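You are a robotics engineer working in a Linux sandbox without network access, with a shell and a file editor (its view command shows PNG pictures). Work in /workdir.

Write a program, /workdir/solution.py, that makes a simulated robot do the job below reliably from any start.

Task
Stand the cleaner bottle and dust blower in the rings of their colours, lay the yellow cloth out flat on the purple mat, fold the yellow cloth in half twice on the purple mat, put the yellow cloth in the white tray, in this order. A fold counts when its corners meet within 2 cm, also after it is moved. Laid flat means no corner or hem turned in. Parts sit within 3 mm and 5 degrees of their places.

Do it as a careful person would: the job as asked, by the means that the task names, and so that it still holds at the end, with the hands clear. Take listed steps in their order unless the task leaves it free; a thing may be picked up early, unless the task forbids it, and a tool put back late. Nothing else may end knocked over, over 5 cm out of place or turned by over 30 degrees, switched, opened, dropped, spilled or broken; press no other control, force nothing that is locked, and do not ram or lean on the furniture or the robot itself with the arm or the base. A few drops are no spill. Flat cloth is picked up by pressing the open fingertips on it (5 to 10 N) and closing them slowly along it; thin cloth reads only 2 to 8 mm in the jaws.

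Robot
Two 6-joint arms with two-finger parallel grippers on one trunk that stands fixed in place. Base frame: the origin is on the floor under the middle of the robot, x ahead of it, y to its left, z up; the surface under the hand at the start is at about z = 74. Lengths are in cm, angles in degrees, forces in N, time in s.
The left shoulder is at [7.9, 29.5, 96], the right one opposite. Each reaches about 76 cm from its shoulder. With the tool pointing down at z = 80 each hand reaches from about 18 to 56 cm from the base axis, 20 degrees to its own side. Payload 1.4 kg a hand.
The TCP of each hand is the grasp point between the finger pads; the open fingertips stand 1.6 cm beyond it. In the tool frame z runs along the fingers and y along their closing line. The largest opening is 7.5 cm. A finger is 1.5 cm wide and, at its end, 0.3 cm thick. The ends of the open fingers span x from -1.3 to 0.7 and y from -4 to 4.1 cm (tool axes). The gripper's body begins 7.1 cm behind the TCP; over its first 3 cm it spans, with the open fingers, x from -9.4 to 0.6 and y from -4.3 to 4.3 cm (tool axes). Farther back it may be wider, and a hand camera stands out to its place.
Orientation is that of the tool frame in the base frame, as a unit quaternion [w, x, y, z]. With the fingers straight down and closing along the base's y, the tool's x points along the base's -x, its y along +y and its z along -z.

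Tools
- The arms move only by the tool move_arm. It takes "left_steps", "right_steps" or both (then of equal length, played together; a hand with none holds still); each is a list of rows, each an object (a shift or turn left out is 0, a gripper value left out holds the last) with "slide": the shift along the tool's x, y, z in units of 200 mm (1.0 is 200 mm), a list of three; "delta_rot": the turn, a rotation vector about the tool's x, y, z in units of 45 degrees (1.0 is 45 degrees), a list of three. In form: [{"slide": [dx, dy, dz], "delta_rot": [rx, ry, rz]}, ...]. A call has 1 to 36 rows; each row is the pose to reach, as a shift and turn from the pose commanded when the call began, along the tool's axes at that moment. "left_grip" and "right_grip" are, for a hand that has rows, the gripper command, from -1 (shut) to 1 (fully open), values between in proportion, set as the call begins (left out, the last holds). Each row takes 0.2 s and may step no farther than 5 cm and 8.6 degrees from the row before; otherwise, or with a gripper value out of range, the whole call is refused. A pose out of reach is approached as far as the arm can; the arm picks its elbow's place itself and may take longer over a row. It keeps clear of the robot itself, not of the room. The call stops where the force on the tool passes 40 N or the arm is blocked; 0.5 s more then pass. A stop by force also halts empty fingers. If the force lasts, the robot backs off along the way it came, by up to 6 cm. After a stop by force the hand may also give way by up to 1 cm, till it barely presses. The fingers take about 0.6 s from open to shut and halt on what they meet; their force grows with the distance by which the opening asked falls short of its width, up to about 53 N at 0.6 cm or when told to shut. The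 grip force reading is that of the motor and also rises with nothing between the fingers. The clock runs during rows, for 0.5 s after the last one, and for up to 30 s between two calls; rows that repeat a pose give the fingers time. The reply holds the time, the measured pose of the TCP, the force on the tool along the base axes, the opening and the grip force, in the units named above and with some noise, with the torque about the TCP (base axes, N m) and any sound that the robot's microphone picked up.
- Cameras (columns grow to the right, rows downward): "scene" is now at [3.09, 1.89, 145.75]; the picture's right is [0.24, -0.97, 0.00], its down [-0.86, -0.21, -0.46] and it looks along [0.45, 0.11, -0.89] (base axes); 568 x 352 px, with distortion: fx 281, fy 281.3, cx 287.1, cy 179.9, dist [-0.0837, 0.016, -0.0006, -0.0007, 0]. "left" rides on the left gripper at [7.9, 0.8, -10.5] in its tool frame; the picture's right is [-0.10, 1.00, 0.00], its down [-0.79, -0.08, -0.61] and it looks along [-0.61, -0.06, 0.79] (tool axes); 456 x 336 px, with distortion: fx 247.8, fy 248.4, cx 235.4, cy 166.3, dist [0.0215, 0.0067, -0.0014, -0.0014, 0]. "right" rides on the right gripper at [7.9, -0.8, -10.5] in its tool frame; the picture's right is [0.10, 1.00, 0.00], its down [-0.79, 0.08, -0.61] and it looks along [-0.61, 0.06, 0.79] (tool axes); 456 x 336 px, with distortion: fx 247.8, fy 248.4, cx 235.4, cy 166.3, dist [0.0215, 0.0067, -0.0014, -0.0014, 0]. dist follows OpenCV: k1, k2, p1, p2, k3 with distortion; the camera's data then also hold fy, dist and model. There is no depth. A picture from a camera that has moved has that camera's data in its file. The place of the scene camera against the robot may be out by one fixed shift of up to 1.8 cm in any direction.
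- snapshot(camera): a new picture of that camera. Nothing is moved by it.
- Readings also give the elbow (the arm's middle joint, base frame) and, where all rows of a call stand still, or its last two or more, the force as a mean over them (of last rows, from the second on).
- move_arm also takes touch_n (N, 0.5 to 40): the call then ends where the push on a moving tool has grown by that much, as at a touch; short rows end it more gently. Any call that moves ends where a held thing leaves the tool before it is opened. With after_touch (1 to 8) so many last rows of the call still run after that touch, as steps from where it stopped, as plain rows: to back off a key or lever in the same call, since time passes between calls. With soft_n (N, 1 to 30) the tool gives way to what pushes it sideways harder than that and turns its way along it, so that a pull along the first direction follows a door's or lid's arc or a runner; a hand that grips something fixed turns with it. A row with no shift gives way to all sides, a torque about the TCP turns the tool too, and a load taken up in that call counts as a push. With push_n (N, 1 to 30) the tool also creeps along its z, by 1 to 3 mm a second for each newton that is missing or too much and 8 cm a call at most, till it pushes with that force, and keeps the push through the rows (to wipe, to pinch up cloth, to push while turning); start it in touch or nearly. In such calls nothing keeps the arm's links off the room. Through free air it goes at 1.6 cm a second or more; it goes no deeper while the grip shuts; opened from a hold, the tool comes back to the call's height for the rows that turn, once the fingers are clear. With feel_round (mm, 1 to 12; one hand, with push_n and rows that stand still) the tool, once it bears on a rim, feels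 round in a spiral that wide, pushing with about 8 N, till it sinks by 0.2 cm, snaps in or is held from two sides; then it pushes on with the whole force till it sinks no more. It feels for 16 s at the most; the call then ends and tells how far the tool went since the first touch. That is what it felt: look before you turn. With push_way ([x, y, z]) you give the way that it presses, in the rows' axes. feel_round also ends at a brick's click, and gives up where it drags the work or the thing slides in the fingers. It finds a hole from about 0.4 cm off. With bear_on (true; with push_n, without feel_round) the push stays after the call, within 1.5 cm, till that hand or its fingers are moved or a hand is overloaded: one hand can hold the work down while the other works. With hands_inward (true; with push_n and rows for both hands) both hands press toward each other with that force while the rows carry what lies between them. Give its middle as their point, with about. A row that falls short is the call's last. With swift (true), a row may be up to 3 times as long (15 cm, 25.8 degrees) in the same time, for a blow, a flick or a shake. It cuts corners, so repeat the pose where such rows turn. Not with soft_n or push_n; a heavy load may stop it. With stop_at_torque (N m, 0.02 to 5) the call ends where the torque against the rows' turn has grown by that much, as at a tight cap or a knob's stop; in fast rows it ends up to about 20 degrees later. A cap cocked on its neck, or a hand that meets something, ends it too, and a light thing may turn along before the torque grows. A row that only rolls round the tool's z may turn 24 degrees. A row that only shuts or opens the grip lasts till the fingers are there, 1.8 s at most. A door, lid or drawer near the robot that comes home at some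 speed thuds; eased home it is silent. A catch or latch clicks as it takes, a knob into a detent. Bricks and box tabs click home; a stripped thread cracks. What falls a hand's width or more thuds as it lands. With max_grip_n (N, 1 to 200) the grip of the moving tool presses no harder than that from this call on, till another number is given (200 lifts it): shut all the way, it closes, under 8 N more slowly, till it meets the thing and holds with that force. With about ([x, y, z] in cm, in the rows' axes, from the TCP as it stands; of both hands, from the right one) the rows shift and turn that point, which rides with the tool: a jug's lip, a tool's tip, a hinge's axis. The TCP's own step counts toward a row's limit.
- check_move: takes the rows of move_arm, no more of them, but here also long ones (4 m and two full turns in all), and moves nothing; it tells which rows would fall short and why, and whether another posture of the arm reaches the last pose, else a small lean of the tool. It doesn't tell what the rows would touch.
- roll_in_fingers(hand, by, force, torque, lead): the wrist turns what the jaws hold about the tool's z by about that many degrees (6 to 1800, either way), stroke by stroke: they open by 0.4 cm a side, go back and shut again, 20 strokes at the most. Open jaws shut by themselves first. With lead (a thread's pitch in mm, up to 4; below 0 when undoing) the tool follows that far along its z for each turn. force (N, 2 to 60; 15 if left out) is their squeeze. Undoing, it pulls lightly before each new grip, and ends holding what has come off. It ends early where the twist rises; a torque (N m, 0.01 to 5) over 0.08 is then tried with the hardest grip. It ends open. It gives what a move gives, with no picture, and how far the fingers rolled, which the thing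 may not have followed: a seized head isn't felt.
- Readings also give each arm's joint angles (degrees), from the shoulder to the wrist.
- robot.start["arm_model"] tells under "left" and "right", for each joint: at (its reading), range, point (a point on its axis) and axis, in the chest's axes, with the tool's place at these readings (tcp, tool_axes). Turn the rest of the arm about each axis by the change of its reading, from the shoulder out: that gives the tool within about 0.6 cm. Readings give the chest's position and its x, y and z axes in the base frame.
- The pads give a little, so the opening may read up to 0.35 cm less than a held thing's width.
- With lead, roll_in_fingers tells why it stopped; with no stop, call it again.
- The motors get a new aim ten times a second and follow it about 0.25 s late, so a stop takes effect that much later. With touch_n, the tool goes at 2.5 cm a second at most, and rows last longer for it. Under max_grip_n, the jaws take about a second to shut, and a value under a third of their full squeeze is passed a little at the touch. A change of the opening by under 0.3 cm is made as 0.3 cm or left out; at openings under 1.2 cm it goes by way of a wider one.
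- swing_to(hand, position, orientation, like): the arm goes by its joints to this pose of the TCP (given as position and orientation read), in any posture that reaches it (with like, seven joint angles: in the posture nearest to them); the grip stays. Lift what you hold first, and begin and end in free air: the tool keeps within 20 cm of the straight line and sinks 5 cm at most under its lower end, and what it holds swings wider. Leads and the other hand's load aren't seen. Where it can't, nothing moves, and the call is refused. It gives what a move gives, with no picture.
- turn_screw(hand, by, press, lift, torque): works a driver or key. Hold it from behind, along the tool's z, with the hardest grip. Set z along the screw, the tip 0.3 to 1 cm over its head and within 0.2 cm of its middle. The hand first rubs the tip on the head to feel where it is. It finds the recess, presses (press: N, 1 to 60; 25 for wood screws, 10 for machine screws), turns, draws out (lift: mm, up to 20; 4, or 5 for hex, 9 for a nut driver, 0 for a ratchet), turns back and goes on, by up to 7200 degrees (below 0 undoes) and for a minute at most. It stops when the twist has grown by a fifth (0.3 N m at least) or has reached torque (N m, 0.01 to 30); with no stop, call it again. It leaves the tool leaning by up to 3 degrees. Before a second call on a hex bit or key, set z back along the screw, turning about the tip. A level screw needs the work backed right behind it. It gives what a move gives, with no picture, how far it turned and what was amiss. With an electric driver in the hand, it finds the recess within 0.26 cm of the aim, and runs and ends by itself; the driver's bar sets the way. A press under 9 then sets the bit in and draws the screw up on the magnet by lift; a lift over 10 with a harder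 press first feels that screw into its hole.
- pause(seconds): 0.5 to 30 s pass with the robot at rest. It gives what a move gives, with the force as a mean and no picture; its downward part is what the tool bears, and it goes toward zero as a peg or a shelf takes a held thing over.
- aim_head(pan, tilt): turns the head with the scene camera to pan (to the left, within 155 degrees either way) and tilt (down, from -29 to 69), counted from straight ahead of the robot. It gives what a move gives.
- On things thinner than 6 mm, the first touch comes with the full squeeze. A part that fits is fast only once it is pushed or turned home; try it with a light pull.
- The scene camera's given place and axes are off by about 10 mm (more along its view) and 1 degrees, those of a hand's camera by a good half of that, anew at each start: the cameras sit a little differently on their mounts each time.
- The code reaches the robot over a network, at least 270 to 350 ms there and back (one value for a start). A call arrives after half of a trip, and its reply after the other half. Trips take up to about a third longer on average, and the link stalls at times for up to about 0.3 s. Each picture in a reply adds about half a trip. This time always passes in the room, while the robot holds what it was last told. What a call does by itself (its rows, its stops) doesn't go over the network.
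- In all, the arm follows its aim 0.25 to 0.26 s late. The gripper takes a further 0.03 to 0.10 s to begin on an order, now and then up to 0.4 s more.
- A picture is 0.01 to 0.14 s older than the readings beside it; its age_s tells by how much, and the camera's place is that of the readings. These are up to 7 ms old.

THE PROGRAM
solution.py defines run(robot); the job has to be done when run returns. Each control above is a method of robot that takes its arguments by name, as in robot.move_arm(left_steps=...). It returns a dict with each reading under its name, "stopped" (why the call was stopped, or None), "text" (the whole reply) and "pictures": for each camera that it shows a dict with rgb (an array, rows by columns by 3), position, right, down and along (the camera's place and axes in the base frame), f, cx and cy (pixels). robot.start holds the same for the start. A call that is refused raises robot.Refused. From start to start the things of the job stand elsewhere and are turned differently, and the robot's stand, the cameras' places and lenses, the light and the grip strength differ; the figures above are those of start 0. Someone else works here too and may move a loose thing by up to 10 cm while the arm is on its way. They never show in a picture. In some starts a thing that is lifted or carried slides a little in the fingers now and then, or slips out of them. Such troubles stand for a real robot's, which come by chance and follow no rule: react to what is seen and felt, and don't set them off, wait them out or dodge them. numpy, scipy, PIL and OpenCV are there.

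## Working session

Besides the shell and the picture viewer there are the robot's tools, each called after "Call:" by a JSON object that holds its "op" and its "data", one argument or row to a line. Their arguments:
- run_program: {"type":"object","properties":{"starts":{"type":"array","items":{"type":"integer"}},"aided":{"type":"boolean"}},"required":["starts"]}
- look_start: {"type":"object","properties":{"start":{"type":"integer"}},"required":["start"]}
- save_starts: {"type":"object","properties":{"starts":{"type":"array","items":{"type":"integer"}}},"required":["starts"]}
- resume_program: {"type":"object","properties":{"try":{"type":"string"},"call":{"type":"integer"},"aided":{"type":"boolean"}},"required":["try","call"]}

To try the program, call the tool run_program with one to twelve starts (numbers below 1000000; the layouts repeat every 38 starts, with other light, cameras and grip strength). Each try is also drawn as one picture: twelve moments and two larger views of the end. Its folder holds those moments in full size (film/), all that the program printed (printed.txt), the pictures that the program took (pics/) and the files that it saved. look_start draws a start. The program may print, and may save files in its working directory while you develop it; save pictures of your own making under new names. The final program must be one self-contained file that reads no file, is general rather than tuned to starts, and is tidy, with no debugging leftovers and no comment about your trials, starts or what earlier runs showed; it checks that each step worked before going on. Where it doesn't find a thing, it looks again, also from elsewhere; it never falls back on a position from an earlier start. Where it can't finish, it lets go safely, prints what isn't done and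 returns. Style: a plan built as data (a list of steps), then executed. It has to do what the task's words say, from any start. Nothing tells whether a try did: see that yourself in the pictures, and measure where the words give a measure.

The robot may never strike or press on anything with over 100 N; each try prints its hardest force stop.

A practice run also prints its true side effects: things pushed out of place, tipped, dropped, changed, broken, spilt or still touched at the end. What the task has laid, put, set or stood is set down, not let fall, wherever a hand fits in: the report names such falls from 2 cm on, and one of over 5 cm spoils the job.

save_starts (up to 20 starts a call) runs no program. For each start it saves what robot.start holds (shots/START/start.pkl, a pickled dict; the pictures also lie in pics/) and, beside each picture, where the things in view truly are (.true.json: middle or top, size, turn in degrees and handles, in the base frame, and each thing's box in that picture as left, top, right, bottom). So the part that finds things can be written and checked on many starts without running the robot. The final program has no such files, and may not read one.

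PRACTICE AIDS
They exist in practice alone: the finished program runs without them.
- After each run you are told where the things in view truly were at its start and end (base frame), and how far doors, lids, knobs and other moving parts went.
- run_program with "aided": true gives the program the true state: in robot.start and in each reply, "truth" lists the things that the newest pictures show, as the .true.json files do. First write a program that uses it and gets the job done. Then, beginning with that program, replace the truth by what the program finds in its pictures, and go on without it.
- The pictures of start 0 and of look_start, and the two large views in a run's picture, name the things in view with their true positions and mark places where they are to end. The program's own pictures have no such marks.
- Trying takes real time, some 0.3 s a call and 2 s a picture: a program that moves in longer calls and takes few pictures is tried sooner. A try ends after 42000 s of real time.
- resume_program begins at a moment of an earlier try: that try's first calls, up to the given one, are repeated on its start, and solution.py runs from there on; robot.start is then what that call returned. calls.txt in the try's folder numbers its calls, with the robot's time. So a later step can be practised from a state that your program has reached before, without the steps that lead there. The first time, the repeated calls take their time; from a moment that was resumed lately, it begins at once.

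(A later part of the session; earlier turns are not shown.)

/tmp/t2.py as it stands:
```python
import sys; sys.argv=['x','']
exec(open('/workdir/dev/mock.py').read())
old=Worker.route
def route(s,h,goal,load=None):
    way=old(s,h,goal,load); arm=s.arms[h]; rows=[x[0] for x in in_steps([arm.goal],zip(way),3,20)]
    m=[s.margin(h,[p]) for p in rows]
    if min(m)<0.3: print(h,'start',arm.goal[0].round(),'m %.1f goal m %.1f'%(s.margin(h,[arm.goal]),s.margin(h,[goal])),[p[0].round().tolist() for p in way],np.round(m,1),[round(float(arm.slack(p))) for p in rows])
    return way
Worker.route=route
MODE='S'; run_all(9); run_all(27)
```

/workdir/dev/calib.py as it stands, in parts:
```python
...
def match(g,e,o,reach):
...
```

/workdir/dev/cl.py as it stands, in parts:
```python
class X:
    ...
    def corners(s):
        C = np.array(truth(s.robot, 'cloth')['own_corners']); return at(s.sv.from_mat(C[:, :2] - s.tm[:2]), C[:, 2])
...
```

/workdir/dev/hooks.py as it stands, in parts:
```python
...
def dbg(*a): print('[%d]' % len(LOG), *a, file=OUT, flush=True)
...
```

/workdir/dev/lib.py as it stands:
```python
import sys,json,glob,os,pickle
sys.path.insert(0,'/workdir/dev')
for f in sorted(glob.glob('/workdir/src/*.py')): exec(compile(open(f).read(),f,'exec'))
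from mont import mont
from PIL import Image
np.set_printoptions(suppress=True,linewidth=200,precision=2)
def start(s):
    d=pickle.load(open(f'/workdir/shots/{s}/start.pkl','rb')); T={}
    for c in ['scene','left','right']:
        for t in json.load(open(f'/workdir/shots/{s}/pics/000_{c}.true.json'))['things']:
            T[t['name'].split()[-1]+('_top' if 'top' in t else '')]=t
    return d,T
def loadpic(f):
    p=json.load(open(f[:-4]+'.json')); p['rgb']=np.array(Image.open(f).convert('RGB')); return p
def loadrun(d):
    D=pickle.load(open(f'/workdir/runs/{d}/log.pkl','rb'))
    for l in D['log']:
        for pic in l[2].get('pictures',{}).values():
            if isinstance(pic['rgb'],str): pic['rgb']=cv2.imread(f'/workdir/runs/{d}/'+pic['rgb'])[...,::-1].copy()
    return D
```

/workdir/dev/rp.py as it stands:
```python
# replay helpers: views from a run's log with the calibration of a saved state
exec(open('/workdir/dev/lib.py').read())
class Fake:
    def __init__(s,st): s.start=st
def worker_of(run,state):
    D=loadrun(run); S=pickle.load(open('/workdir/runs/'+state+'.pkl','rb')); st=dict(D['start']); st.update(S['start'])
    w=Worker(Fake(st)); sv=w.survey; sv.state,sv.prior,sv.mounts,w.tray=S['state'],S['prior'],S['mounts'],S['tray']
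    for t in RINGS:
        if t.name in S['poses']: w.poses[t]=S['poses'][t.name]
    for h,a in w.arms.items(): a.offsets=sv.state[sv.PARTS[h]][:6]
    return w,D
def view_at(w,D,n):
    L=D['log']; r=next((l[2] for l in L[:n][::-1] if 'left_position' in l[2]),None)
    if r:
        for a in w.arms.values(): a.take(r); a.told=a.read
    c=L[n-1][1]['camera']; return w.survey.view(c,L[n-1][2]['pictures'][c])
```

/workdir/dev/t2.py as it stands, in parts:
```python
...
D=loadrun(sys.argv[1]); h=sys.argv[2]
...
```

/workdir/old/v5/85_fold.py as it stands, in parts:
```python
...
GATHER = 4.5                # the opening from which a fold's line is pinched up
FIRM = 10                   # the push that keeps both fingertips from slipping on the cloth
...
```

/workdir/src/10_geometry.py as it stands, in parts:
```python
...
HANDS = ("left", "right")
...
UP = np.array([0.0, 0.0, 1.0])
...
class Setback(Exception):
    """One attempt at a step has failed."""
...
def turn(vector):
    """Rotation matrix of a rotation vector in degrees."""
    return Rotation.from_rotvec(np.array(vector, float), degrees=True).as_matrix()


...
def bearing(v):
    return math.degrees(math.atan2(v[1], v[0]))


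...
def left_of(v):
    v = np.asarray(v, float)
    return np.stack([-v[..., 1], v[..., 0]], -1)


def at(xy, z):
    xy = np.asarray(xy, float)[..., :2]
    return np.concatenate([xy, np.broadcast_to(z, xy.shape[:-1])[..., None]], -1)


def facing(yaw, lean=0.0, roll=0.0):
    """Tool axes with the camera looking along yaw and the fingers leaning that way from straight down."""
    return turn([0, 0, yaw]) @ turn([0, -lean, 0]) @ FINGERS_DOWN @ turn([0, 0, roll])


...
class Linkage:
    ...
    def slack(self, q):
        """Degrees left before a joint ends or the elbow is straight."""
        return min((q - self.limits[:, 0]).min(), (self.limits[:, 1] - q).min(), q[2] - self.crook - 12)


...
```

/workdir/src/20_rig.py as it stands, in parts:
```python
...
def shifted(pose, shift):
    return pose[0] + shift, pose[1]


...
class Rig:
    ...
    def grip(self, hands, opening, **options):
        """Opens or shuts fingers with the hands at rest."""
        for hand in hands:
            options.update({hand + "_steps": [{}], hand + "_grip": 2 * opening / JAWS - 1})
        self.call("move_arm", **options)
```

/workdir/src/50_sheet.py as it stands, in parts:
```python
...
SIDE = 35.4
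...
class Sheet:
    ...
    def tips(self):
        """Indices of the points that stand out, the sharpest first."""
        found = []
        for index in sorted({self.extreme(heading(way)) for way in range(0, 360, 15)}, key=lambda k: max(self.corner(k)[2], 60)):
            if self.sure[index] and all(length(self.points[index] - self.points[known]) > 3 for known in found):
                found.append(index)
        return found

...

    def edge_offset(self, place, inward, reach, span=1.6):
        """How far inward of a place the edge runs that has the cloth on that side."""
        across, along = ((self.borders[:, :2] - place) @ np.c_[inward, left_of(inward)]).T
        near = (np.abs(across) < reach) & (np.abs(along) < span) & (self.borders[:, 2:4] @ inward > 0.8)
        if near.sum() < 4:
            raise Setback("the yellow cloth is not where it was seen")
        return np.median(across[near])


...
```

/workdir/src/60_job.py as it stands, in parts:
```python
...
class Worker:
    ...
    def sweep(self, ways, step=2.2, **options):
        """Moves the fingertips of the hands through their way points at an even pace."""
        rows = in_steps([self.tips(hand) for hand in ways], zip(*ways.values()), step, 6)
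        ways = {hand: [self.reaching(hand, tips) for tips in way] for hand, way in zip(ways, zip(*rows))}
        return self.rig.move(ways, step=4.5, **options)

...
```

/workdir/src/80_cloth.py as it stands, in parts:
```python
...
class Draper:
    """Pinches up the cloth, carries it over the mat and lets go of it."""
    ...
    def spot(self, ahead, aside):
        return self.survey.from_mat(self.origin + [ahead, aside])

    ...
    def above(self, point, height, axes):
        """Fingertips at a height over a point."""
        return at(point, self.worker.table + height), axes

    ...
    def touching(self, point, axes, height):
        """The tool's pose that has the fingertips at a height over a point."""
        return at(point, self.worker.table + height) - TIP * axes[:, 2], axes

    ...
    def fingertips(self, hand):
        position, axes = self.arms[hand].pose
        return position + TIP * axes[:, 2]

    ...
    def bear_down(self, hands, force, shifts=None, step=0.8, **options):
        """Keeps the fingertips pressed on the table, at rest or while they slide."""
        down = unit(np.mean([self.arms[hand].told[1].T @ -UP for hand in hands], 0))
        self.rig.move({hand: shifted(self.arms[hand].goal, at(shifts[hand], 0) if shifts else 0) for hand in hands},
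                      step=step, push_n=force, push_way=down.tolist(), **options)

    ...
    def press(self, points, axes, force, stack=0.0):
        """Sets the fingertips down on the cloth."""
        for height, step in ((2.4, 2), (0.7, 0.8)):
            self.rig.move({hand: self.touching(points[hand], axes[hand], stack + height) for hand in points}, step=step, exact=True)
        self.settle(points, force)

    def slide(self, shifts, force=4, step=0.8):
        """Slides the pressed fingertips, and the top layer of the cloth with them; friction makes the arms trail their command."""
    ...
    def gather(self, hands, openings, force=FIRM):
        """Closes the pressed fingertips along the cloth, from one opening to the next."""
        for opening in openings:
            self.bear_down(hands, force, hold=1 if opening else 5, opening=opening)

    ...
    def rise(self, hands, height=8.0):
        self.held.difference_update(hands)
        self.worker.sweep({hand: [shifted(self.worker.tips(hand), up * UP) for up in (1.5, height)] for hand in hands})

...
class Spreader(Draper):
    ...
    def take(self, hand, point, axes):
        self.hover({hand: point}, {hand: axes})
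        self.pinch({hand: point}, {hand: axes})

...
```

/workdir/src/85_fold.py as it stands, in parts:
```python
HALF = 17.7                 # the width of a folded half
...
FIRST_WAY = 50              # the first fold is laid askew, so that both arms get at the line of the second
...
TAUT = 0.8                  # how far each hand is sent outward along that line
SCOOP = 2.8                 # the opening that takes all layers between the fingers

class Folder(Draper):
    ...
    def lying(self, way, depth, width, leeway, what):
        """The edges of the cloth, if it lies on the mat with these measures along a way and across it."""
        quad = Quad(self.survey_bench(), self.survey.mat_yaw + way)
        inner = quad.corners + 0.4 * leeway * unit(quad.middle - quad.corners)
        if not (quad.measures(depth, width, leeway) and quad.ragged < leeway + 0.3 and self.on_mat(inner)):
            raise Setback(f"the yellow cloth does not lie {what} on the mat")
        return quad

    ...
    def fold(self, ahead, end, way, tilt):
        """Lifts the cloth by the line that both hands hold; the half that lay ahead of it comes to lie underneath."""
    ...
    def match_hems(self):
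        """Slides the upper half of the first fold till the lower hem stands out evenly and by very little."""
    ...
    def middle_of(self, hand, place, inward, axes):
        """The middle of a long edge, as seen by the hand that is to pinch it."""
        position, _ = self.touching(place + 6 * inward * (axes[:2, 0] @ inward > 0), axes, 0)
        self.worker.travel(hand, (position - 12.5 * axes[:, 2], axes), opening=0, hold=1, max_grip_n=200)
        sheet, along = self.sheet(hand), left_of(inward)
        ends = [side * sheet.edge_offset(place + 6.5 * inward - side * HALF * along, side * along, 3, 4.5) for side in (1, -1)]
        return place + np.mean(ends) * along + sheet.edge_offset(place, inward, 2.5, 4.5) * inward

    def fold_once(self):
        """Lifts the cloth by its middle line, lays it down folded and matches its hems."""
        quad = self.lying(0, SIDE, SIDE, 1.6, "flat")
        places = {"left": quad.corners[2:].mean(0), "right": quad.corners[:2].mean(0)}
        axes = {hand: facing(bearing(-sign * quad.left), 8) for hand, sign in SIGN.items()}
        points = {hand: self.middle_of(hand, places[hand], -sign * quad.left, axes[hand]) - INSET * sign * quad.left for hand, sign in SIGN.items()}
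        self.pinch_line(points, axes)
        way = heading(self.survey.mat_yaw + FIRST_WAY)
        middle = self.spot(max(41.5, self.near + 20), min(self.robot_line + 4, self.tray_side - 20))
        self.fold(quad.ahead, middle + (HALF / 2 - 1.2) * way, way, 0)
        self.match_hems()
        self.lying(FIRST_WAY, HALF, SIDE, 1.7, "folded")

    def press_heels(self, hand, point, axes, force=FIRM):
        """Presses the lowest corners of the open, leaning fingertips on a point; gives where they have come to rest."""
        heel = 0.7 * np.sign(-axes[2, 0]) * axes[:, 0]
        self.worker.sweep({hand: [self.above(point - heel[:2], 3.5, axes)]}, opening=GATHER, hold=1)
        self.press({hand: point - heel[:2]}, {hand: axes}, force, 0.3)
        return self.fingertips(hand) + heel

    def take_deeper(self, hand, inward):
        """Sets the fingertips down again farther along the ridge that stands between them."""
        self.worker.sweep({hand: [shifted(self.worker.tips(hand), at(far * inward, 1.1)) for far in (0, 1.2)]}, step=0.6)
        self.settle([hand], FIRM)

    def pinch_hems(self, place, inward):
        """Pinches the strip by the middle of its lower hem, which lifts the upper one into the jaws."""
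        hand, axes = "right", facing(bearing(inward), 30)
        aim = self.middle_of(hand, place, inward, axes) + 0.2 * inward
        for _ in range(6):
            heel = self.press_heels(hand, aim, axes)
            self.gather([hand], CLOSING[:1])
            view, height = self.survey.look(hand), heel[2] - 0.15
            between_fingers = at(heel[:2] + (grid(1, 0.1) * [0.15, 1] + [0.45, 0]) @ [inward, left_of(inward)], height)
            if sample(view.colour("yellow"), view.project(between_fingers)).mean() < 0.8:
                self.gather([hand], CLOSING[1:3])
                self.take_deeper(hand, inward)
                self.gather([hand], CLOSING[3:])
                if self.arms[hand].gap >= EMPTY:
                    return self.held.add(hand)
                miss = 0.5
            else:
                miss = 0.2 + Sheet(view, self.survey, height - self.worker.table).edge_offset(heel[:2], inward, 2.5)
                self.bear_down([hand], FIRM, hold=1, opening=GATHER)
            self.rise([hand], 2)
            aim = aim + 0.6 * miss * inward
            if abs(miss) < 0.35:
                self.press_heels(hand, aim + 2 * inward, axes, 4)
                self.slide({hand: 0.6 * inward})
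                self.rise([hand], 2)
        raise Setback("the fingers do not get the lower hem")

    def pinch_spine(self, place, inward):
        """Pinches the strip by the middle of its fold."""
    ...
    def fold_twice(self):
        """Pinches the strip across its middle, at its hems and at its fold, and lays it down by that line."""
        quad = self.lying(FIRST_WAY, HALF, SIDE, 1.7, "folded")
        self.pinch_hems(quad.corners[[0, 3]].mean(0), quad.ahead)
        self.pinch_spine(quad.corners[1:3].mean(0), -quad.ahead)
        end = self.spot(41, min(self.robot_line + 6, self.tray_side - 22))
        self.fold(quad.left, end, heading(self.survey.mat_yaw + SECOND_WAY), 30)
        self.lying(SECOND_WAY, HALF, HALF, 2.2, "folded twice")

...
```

View /workdir/view/b.png

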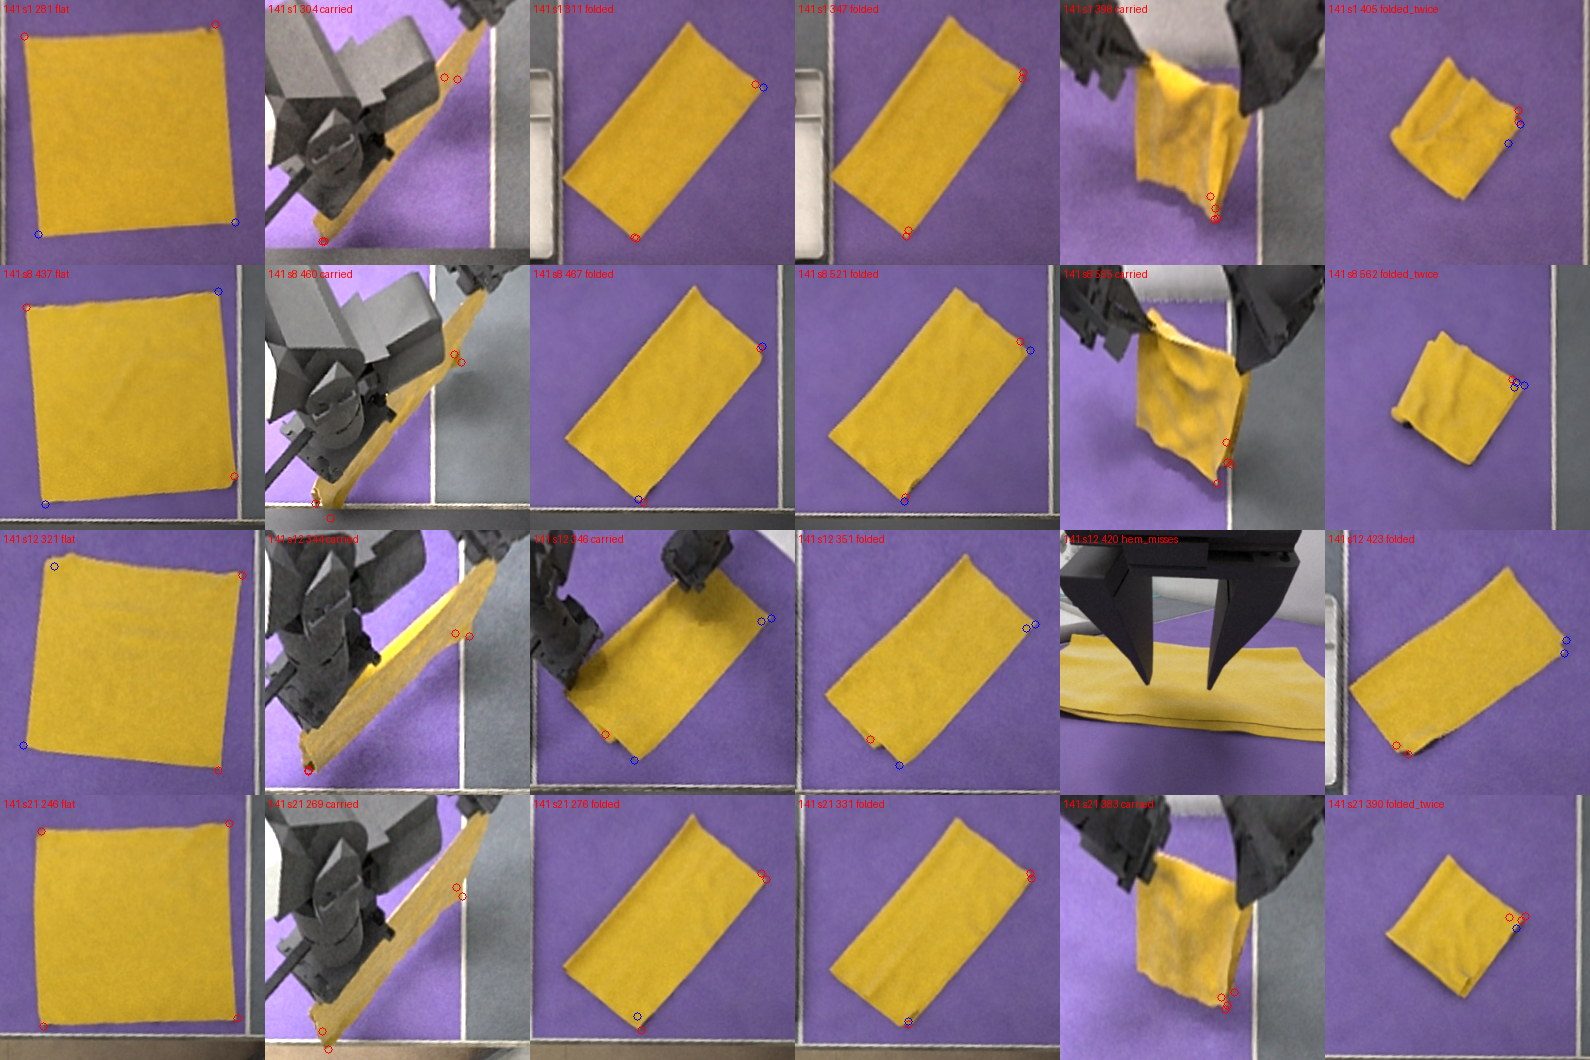

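View /workdir/view/a.png

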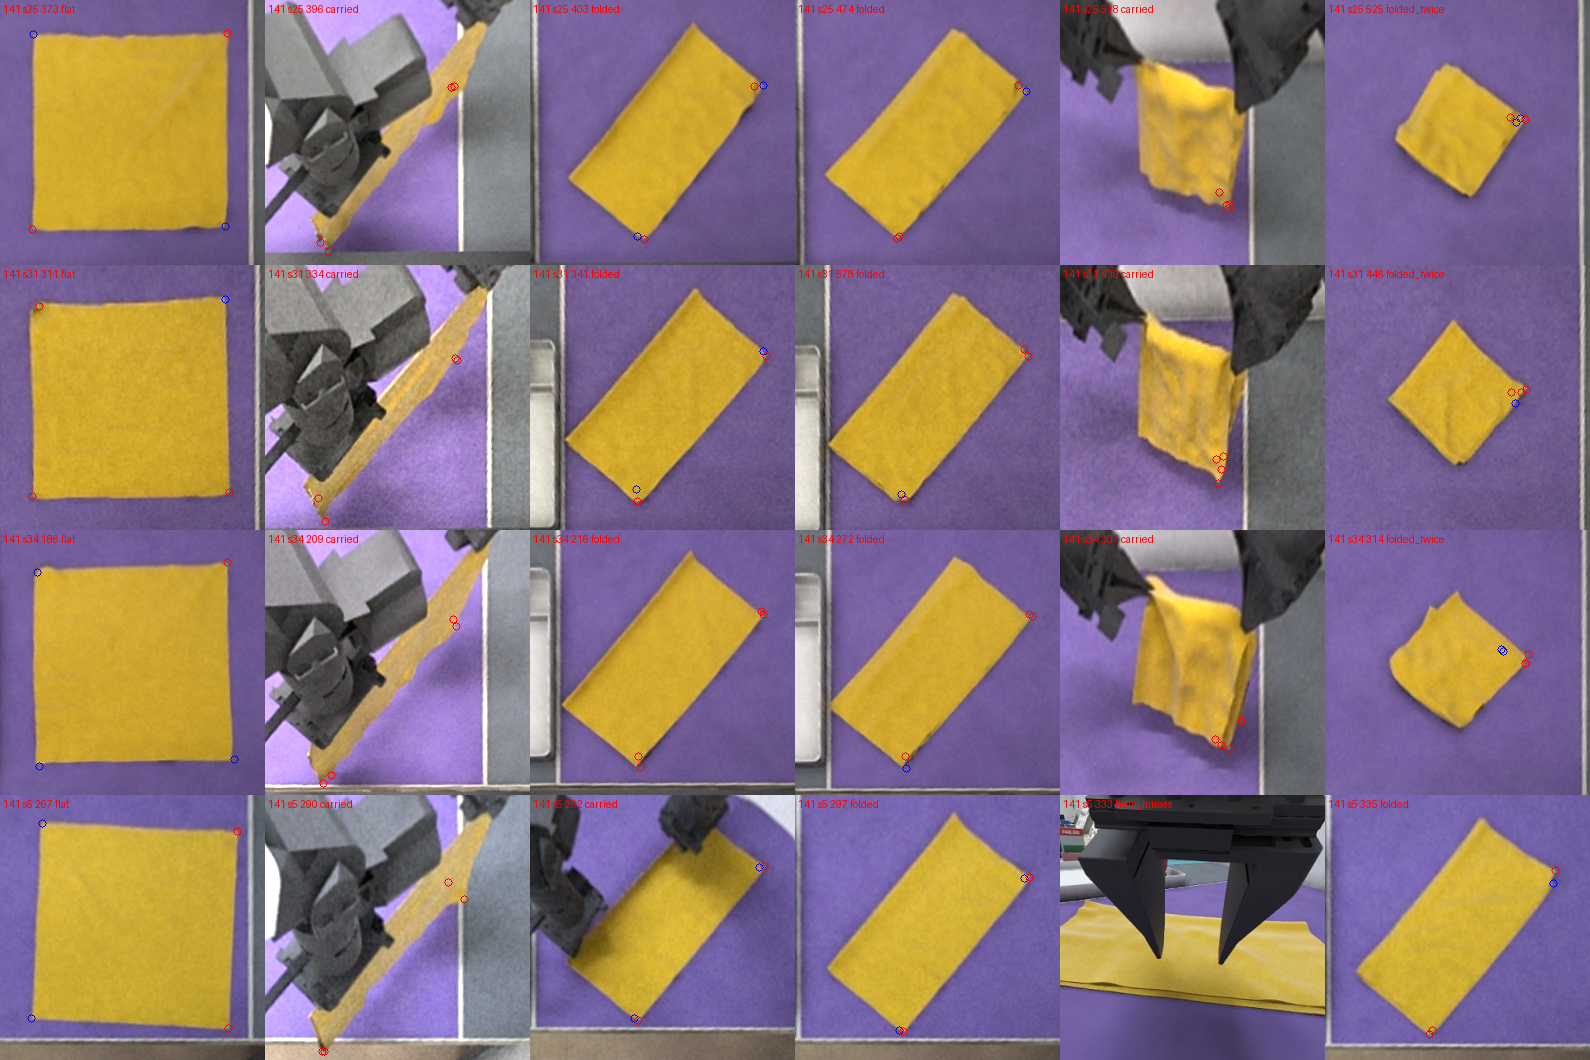

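```bash
cd /workdir && python dev/tv.py x.85 c6 w27 mark 141_start34 141_start21 141_start5 141_start12:100,101,102,103,104,105,106,107,108,109,110,111,112,113,114,115,116,117,118,119,120,121,122,123,124,125,126,127,128,129,130,143,188,205 trail rough zed stretched
```

```text
(no output)
```

View /workdir/view/a.png

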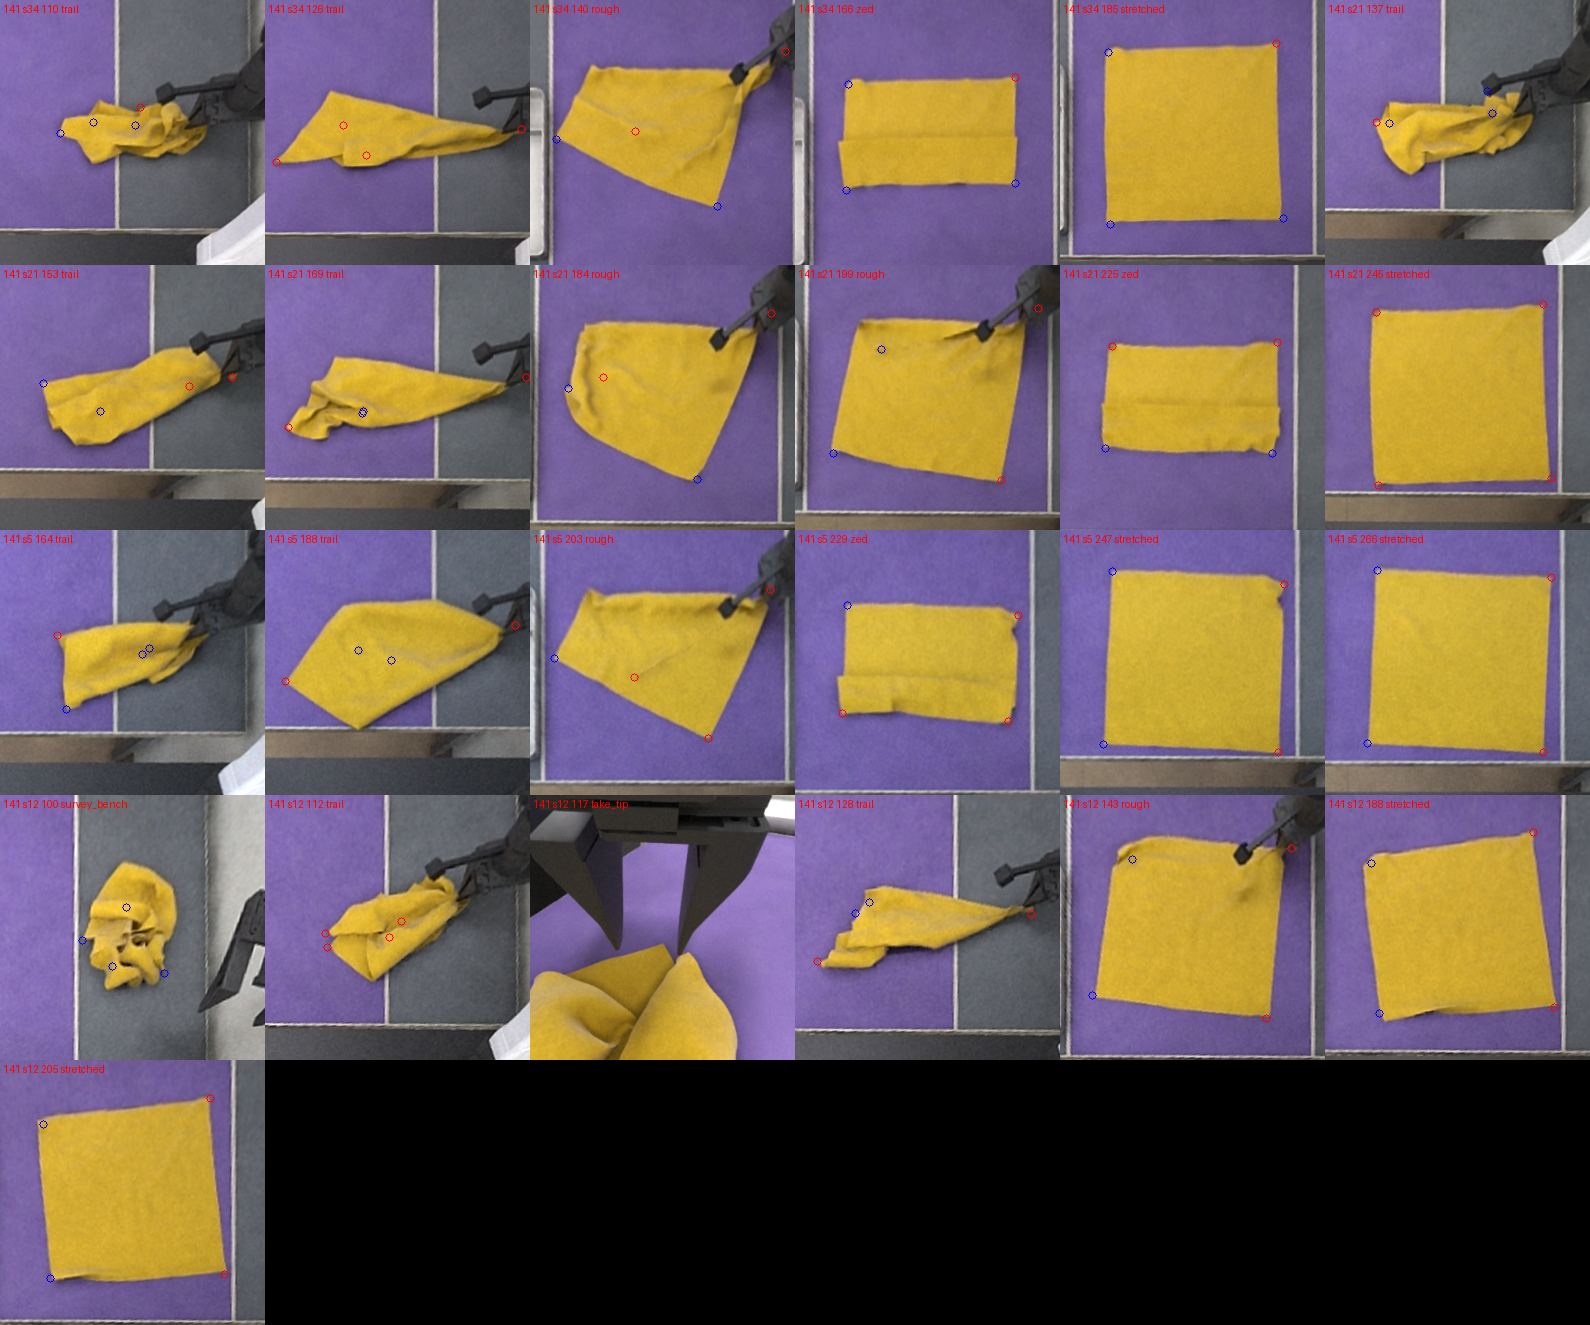

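```bash
cd /workdir && cat > dev/zz.py <<'E'
import sys,re,glob,numpy as np
for r in sys.argv[1:]:
    rows=[]; op=''
    for l in open(f'runs/{r}/dbg.txt'):
        m=re.match(r'\[(\d+)\] -- (stretch \[.*\]|smooth \d)',l)
        if m: op=re.sub(r'[^0-9]','',m.group(2))
        m=re.match(r'\[(\d+)\] +<(\w+)> t=\d+ open ([\d.]+) top \S+ (.*) sides',l)
        if m and m.group(2) in ('rough','zed','stretched','smoothed','folded'):
            P=np.array([[float(x) for x in q.split()] for q in re.findall(r'\(([-\d. ]+)\)',m.group(4))]); rows.append((m.group(2)[:2]+(op if m.group(2)[0]=='s' else ''),P))
        if '== FLAT' in l: F=rows[-1][1]
        if rows and rows[-1][0]=='fo': break
    else: continue
    c=F.mean(0); names=['NF'[int(p[0]>c[0])]+'RL'[int(p[1]>c[1])] for p in F]
    k=max(i for i,x in enumerate(rows) if x[0]=='ro'); rows=rows[k:]
    print(r.ljust(12),' '.join(x[0].rjust(4) for x in rows), ' sides',np.linalg.norm((F-np.roll(F,-1,0))[:,:2],axis=1).round(1))
    for n in ('NR','NL','FL','FR'): print('   ',n,'     ',' '.join('%4.1f'%x[1][names.index(n),2] for x in rows))
E
python dev/zz.py $(ls runs | grep -E '^(141|120)_')
```

```text
120_start0     ro   ze st30 st21 st30   fo  sides [35.6 35.2 35.5 35.5]
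    NR        0.7  0.5  0.3  0.3  0.5  0.7
    NL        0.5  0.4  0.5  0.5  0.3  0.3
    FL        0.3  1.1  1.1  1.0  1.0  0.1
    FR        2.2  0.1  0.1  0.1  0.1  0.1
120_start10    ro   ze st30   fo  sides [33.9 35.  35.4 34.5]
    NR        0.1  0.1  0.1  0.1
    NL        0.1  0.1  0.1  0.1
    FL        0.1  1.6  1.6  0.1
    FR        5.0  2.0  1.9  0.1
120_start11    ro   ze st30 st23 st21 st30   fo  sides [35.4 35.1 34.8 35.1]
    NR        0.7  0.1  0.4  0.2  0.4  0.7  0.7
    NL        0.3  0.3  1.5  1.8  1.7  1.5  1.4
    FL        1.7  0.6  0.6  0.5  0.4  0.4  0.1
    FR        1.0  0.7  0.7  0.7  0.7  0.7  0.1
120_start15    ro   ze st30 st21 st30   fo  sides [35.2 35.4 35.2 35. ]
    NR        0.1  0.9  0.1  0.1  0.1  0.1
    NL        0.1  0.1  0.1  0.1  0.1  0.1
    FL        0.4  0.1  0.1  0.1  0.1  0.1
    FR        3.9  0.7  0.7  0.6  0.6  0.1
120_start16    ro   ze st30 st21 st01 st21   fo  sides [35.2 35.4 35.3 35.1]
    NR        0.8  1.0  1.0  0.8  0.9  0.9  1.3
    NL        0.1  0.3  0.1  0.1  0.1  0.2  0.3
    FL        0.5  0.1  0.2  0.1  0.1  0.1  1.2
    FR        2.8  1.0  1.0  0.3  0.4  0.2  0.7
120_start18    ro   ze st30 st21 st23   fo  sides [35.5 35.3 34.9 34.5]
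    NR        0.1  0.2  0.1  0.1  0.1  0.1
    NL        1.3  1.3  1.3  1.3  1.3  1.5
    FL        0.3  0.1  0.1  0.1  0.1  0.3
    FR        0.5  0.1  0.1  0.1  0.1  0.1
120_start19    ro   ze st30 st21   fo  sides [35.5 35.6 35.3 34.7]
    NR        2.0  1.3  1.3  1.3  1.3
    NL        0.1  0.1  0.1  0.1  0.1
    FL        0.1  0.1  0.1  0.1  0.1
    FR        2.8  0.4  0.4  0.3  0.1
120_start20    ro   ze st30 st21 st01   fo  sides [35.2 35.6 35.7 35.7]
    NR        0.1  0.1  0.2  0.1  0.1  0.3
    NL        0.1  0.1  0.1  0.1  0.1  0.5
    FL        0.1  0.1  0.1  0.1  0.1  0.2
    FR        1.3  0.1  0.1  0.1  0.1  0.2
120_start22    ro   ze st30   fo  sides [34.7 35.6 35.2 35.3]
    NR        0.7  1.1  0.7  0.5
    NL        0.1  0.2  0.1  0.1
    FL        0.3  0.1  0.1  0.5
    FR        3.7  0.1  0.1  0.7
120_start4     ro   ze st30   fo  sides [35.1 35.3 35.3 35.1]
    NR        0.9  0.3  0.9  1.4
    NL        0.1  0.1  0.3  0.1
    FL        0.6  0.1  0.1  0.1
    FR        3.8  0.9  1.0  0.3
120_start6     ro   ze st30 st21 st23   fo  sides [34.8 35.1 35.2 34.9]
    NR        0.3  0.7  0.3  0.2  0.2  1.9
    NL        1.5  0.9  0.1  0.8  1.0  1.4
    FL        0.4  0.6  0.6  0.6  0.6  0.1
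    FR        1.8  0.1  0.1  0.5  0.5  1.6
141_start1     ro   ze st30 st21 st23   fo  sides [35.1 34.3 35.6 35.8]
    NR        0.1  0.3  0.1  0.1  0.1  0.2
    NL        0.1  0.1  0.1  0.1  0.1  0.4
    FL        1.0  0.1  0.2  0.1  0.6  0.4
    FR        2.7  1.4  1.4  1.3  1.3  0.5
141_start12    ro   ze st30 st21 st30 st01   ze st21 st23 st23   fo  sides [34.  33.  35.6 35.2]
    NR        0.4  0.4  0.3  0.4  0.3  0.3  0.3  0.3  0.3  0.3  0.2
    NL        0.1  0.1  0.1  0.1  0.1  0.1  0.1  0.1  0.1  0.1  0.1
    FL        0.2  0.1  0.1  0.1  0.1  0.1  0.4  0.4  0.1  0.1  1.1
    FR        1.2  0.9  0.8  0.6  0.7  0.7  1.0  0.1  0.4  0.6  0.1
141_start21    ro   ze st30   fo  sides [34.4 33.7 35.4 35. ]
    NR        0.7  0.1  0.7  0.9
    NL        0.2  0.1  0.5  0.6
    FL        0.2  1.4  1.4  0.1
    FR        3.7  0.4  0.4  0.3
141_start25    ro   ze st30 st21   fo  sides [34.9 34.8 35.1 35.4]
    NR        0.1  0.1  0.1  0.1  0.3
    NL        0.2  0.2  0.3  0.5  0.7
    FL        0.1  0.1  0.1  0.1  0.2
    FR        3.8  0.5  0.4  0.3  0.1
141_start3     ro   ze st30 st23 st21   fo  sides [35.3 35.2 34.8 34.9]
    NR        0.1  0.1  0.1  0.1  0.1  0.1
    NL        0.7  1.3  0.6  0.6  0.6  1.1
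    FL        2.2  1.0  1.2  1.4  1.5  0.1
    FR        2.7  0.5  0.4  0.5  0.3  0.2
141_start31    ro   ze st30 st21 st01   fo  sides [33.5 33.4 35.4 35.2]
    NR        0.8  0.8  0.8  0.8  0.8  0.8
    NL        1.7  2.1  1.0  1.0  1.0  1.6
    FL        0.3  1.5  1.5  1.7  1.8  0.1
    FR        4.0  0.9  0.8  0.1  0.1  0.1
141_start34    ro   ze st30   fo  sides [34.4 35.1 35.4 35.5]
    NR        0.1  0.1  0.1  0.6
    NL        0.1  0.1  0.1  0.7
    FL        1.2  0.1  0.1  1.1
    FR        2.6  0.4  0.4  0.4
141_start5     ro   ze st30 st21   fo  sides [35.5 35.4 35.8 35.5]
    NR        0.4  1.3  0.6  0.5  1.2
    NL        0.1  0.5  0.1  0.1  0.3
    FL        0.8  0.1  0.1  0.1  0.2
    FR        5.0  0.7  0.6  0.6  0.1
141_start8     ro   ze st21 st30  sm0 st21 st01 st30   fo  sides [35.6 34.9 34.2 34.2]
    NR        1.1  1.1  1.1  1.6  1.7  1.7  1.5  1.6  1.8
    NL        0.2  0.4  0.3  0.1  0.3  0.6  0.6  0.1  0.3
    FL        1.7  1.0  0.8  0.8  0.8  0.5  0.5  0.5  0.1
    FR        3.4  0.1  0.1  0.1  0.1  0.3  0.1  0.1  0.2
```

```bash
cd /workdir && cat dev/t2.py; grep -nE "slide|pressed|>> strip" runs/141_start5/dbg.txt | tail -12 | cut -c1-130; cat > dev/sl.py <<'E'
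exec(open('/workdir/dev/rp.py').read())
run,a,b,way=sys.argv[1],int(sys.argv[2]),int(sys.argv[3]),float(sys.argv[4]); w,D=worker_of(run,run+'/stood'); d=Draper(w); P0=None
for n in range(a,b+1):
    name,kw,r,_=D['log'][n-1]
    if 'left_position' not in r: continue
    for x in w.arms.values(): x.take(r)
    P=np.array([d.fingertips(h)@turn([0,0,way]) for h in HANDS]); P0=P if P0 is None else P0
    print(n,{k:v for k,v in kw.items() if k in('left_steps','right_steps','push_n')},(P-P0).round(2).tolist())
E
python dev/sl.py 141_start5 305 312 52; grep -E "slide|pressed|>> strip" runs/141_start3/dbg.txt | tail -12 | head -6| cut -c1-130
```

```text
exec(open('/workdir/dev/lib.py').read())
np.set_printoptions(suppress=True,precision=2,linewidth=200)
D=loadrun(sys.argv[1]); h=sys.argv[2]
for n in range(int(sys.argv[3]),int(sys.argv[4])+1):
    name,kw,r,_=D['log'][n-1]
    if name=='move_arm': print(n,'t',r['t'],{k:(round(v,2) if isinstance(v,float) else v) for k,v in kw.items() if k.startswith(h) or k=='push_n'},r[h+'_position'],'F',r[h+'_ft_force'],'gap',r[h+'_finger_gap'],r[h+'_finger_force'],(r['stopped'] or '')[:30])
61:[240]    slide left [42. 17.] by [-13.    0.7] right [ 40. -16.] by [-13.    0.7]
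65:[253]    slide left [61. 15.] by [0.  0.6] right [ 59. -17.] by [-0.1 -1.2]
66:[259]    slide left [61. 15.] by [ 1.4 -0.1] right [ 59. -18.] by [ 1.9 -0.1]
78:[277]    pressed left off [0.1 0. ] h 0.01 right off [0.12 0.12] h -0.12
88:[297] >> strip L [-0.73 -0.21] R [-0.92  0.02] lens T 35.4 B 35.7 z [0.3 0.2 1.2 0.1]
90:[305]    pressed left off [ 0.1  -0.11] h 0.02 right off [-0.05  0.3 ] h 0.15
91:[305]    slide right [59.  1.] by [1.2 1.5] left [39. 17.] by [1.4 1.6]
94:[312] >> strip L [ 0.63 -0.78] R [ 1.85 -0.69] lens T 35.5 B 35.6 z [0.4 0.5 1.6 0.1]
96:[321]    pressed left off [ 0.03 -0.19] h 0.12 right off [-0.05  0.08] h 0.05
97:[321]    slide right [53. -6.] by [-1.  -1.2] left [33. 10.] by [-0.4 -0.5]
100:[331] >> strip L [ 0.06 -0.86] R [ 0.63 -0.77] lens T 35.5 B 35.5 z [0.5 0.4 1.9 0.1]
105:[335] >> strip L [ 0.06 -0.86] R [ 0.63 -0.77] lens T 35.5 B 35.5 z [0.5 0.4 1.9 0.1]
305 {'push_n': 4, 'left_steps': 4, 'right_steps': 4} [[0.0, 0.0, 0.0], [0.0, 0.0, 0.0]]
306 {'push_n': 4, 'right_steps': 4, 'left_steps': 4} [[1.09, -0.02, 0.03], [2.2, -0.05, 0.03]]
307 {'push_n': 4, 'left_steps': 2} [[1.71, -0.07, 0.03], [2.2, -0.05, 0.04]]
308 {'push_n': 4, 'left_steps': 2} [[2.02, -0.03, 0.03], [2.21, -0.05, 0.04]]
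309 {'push_n': 4, 'right_steps': 1, 'left_steps': 1} [[1.9, -0.07, 0.03], [2.22, -0.05, 0.04]]
310 {'left_steps': 3, 'right_steps': 3} [[2.1, 0.04, 4.67], [2.04, 0.05, 4.16]]
311 {'right_steps': 18, 'left_steps': 18} [[9.36, 30.27, 24.67], [-48.53, 5.41, 24.42]]
[261]    slide left [58. 19.] by [-0.1  1.2] right [ 61. -12.] by [ 0.1 -0.7]
[266]    slide left [58. 20.] by [0.5 0. ] right [ 61. -13.] by [1.3 0.1]
[286]    pressed left off [0. 0.] h -0.13 right off [ 0.04 -0.06] h -0.17
[306] >> strip L [-1.3  -0.33] R [-1.2   0.02] lens T 35.3 B 35.6 z [1.1 0.1 0.1 0.2]
[315]    pressed left off [ 0.05 -0.11] h 0.01 right off [-0.01  0.22] h 0.05
[315]    slide right [54. -0.] by [1.3 1.5] left [35. 16.] by [1.1 1.3]
```

```bash
cd /workdir && mkdir -p old/v13 && cp src/*.py old/v13/ && python - <<'E'
p='src/85_fold.py'; s=open(p).read()
a=s.index("    def press_heels("); b=s.index("        end = self.spot(41, min(")
s=s[:a]+'''    def press_heels(self, hand, point, axes, force=FIRM):
        """Presses the lowest corners of the open, leaning fingertips on a point; gives where they have come to rest."""
        heel = 0.7 * np.sign(-axes[2, 0]) * axes[:, 0]
        self.worker.sweep({hand: [self.above(point - heel[:2], 3.5, axes)]}, opening=RIDGE[0], hold=1)
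        self.press({hand: point - heel[:2]}, {hand: axes}, force, 0.3)
        return self.fingertips(hand) + heel

    def press_hems(self, place, inward):
        """Presses on the lower hem and closes the fingers a little, till it is seen to rise between them."""
        hand, axes = "right", facing(bearing(inward), 34)
        aim = self.middle_of(hand, place, inward, axes) + 0.2 * inward
        for _ in range(7):
            heel = self.press_heels(hand, aim, axes)
            self.gather([hand], RIDGE[1:2])
            sheet = self.sheet(hand, heel[2] - 0.15 - self.worker.table)
            miss = 0.2 + np.mean([sheet.edge_offset(heel[:2] + aside * left_of(inward), inward, 3) for aside in (-4.5, 4.5)])
            if sheet.edge_offset(heel[:2] + 3 * inward, inward, 5, 1.5, 0) + 3 > miss + 0.3:
                return
            self.bear_down([hand], FIRM, hold=1, opening=RIDGE[0])
            self.rise([hand], 2)
            aim = aim + min(0.6 * miss, 0.35) * inward
            if abs(miss) < 0.35:
                self.press_heels(hand, aim + 2 * inward, axes, 4)
                self.slide({hand: 0.6 * inward})
                self.rise([hand], 2)
        raise Setback("the fingers do not get the lower hem")

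    def press_spine(self, place, inward):
        """Presses on the middle of the first fold."""
        hand, yaw = "left", bearing(inward)
        axes = max(facing(yaw + 180, -20), facing(yaw, 20), key=lambda axes: min(self.arms[hand].slack(self.touching(place, axes, 4)), 4))
        self.press_heels(hand, self.middle_of(hand, place, inward, axes) + 0.4 * inward, axes)

    def take_ridge(self, inwards):
        """Raises a ridge of both layers across the strip, and takes it anew from above, well inside of its ends."""
        self.gather(HANDS, RIDGE[2:])
        self.worker.sweep({hand: [shifted(self.worker.tips(hand), UP)] for hand in HANDS}, step=0.5)
        self.rig.grip(HANDS, GATHER)
        grips = {}
        for hand, inward in inwards.items():
            point, axes = self.worker.tips(hand)
            grips[hand] = [(point + at(1.3 * inward, -0.1), facing(bearing(-axes[:2, 0])))]
        self.worker.sweep(grips, exact=True, hold=1)
        for opening in (2.5, 1.2, 0):
            self.rig.grip(HANDS, opening)
        self.held.update(HANDS)

    def fold_twice(self):
        """Takes the strip across its middle, at its hems and at its fold, and lays it down by that line."""
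        quad = self.lying(FIRST_WAY, HALF, SIDE, 2.2, "folded")
        self.press_spine(quad.corners[1:3].mean(0), -quad.ahead)
        self.press_hems(quad.corners[[0, 3]].mean(0), quad.ahead)
        self.take_ridge({"left": -quad.ahead, "right": quad.ahead})
'''+s[b:]
s=s.replace("SCOOP = 2.8 ","RIDGE = (7, 5.8, 4.8, 3.9, 3, 2.2)  # the openings by which a ridge is raised across the strip\nSCOOP = 2.8 ")
s=s.replace('''        self.match_hems()
        self.lying(FIRST_WAY, HALF, SIDE, 1.7, "folded")
''','''        self.match_hems()
''')
open(p,'w').write(s)
p='src/50_sheet.py'; s=open(p).read()
s=s.replace("def edge_offset(self, place, inward, reach, span=1.6):","def edge_offset(self, place, inward, reach, span=1.6, straight=0.8):").replace("@ inward > 0.8)","@ inward > straight)")
open(p,'w').write(s)
E
grep -B1 -A1 "SETBACK" runs/141_start5/dbg.txt | cut -c1-200; grep -n "def facing" -A6 src/10_geometry.py; grep -n "saved strip" runs/141_*/dbg.txt
```

```text
[335]    lying folded ang [116.  90. 110. 105.] tipsides [16.3 35.5 17.3 36.8] sides [17.9 35.9 17.8 37.3] ragged 1.1 blunt [1.6 0.3 0.5 0.6] mid [45.9  5. ] yaw 51
[335]   !! SETBACK the yellow cloth does not lie folded on the mat lying<lying<lying<fold_once
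[335] >> strip L [ 0.06 -0.86] R [ 0.63 -0.77] lens T 35.5 B 35.5 z [0.5 0.4 1.9 0.1]
72:def facing(yaw, lean=0.0, roll=0.0):
73-    """Tool axes with the camera looking along yaw and the fingers leaning that way from straight down."""
74-    return turn([0, 0, yaw]) @ turn([0, -lean, 0]) @ FINGERS_DOWN @ turn([0, 0, roll])
75-
76-
77-def other(hand):
78-    return HANDS[hand == "left"]
runs/141_start1/dbg.txt:114:[346] saved strip346
runs/141_start12/dbg.txt:132:[422] saved strip422
runs/141_start21/dbg.txt:103:[330] saved strip330
runs/141_start25/dbg.txt:150:[473] saved strip473
runs/141_start3/dbg.txt:105:[326] saved strip326
runs/141_start31/dbg.txt:127:[377] saved strip377
runs/141_start34/dbg.txt:90:[271] saved strip271
runs/141_start8/dbg.txt:161:[520] saved strip520
```

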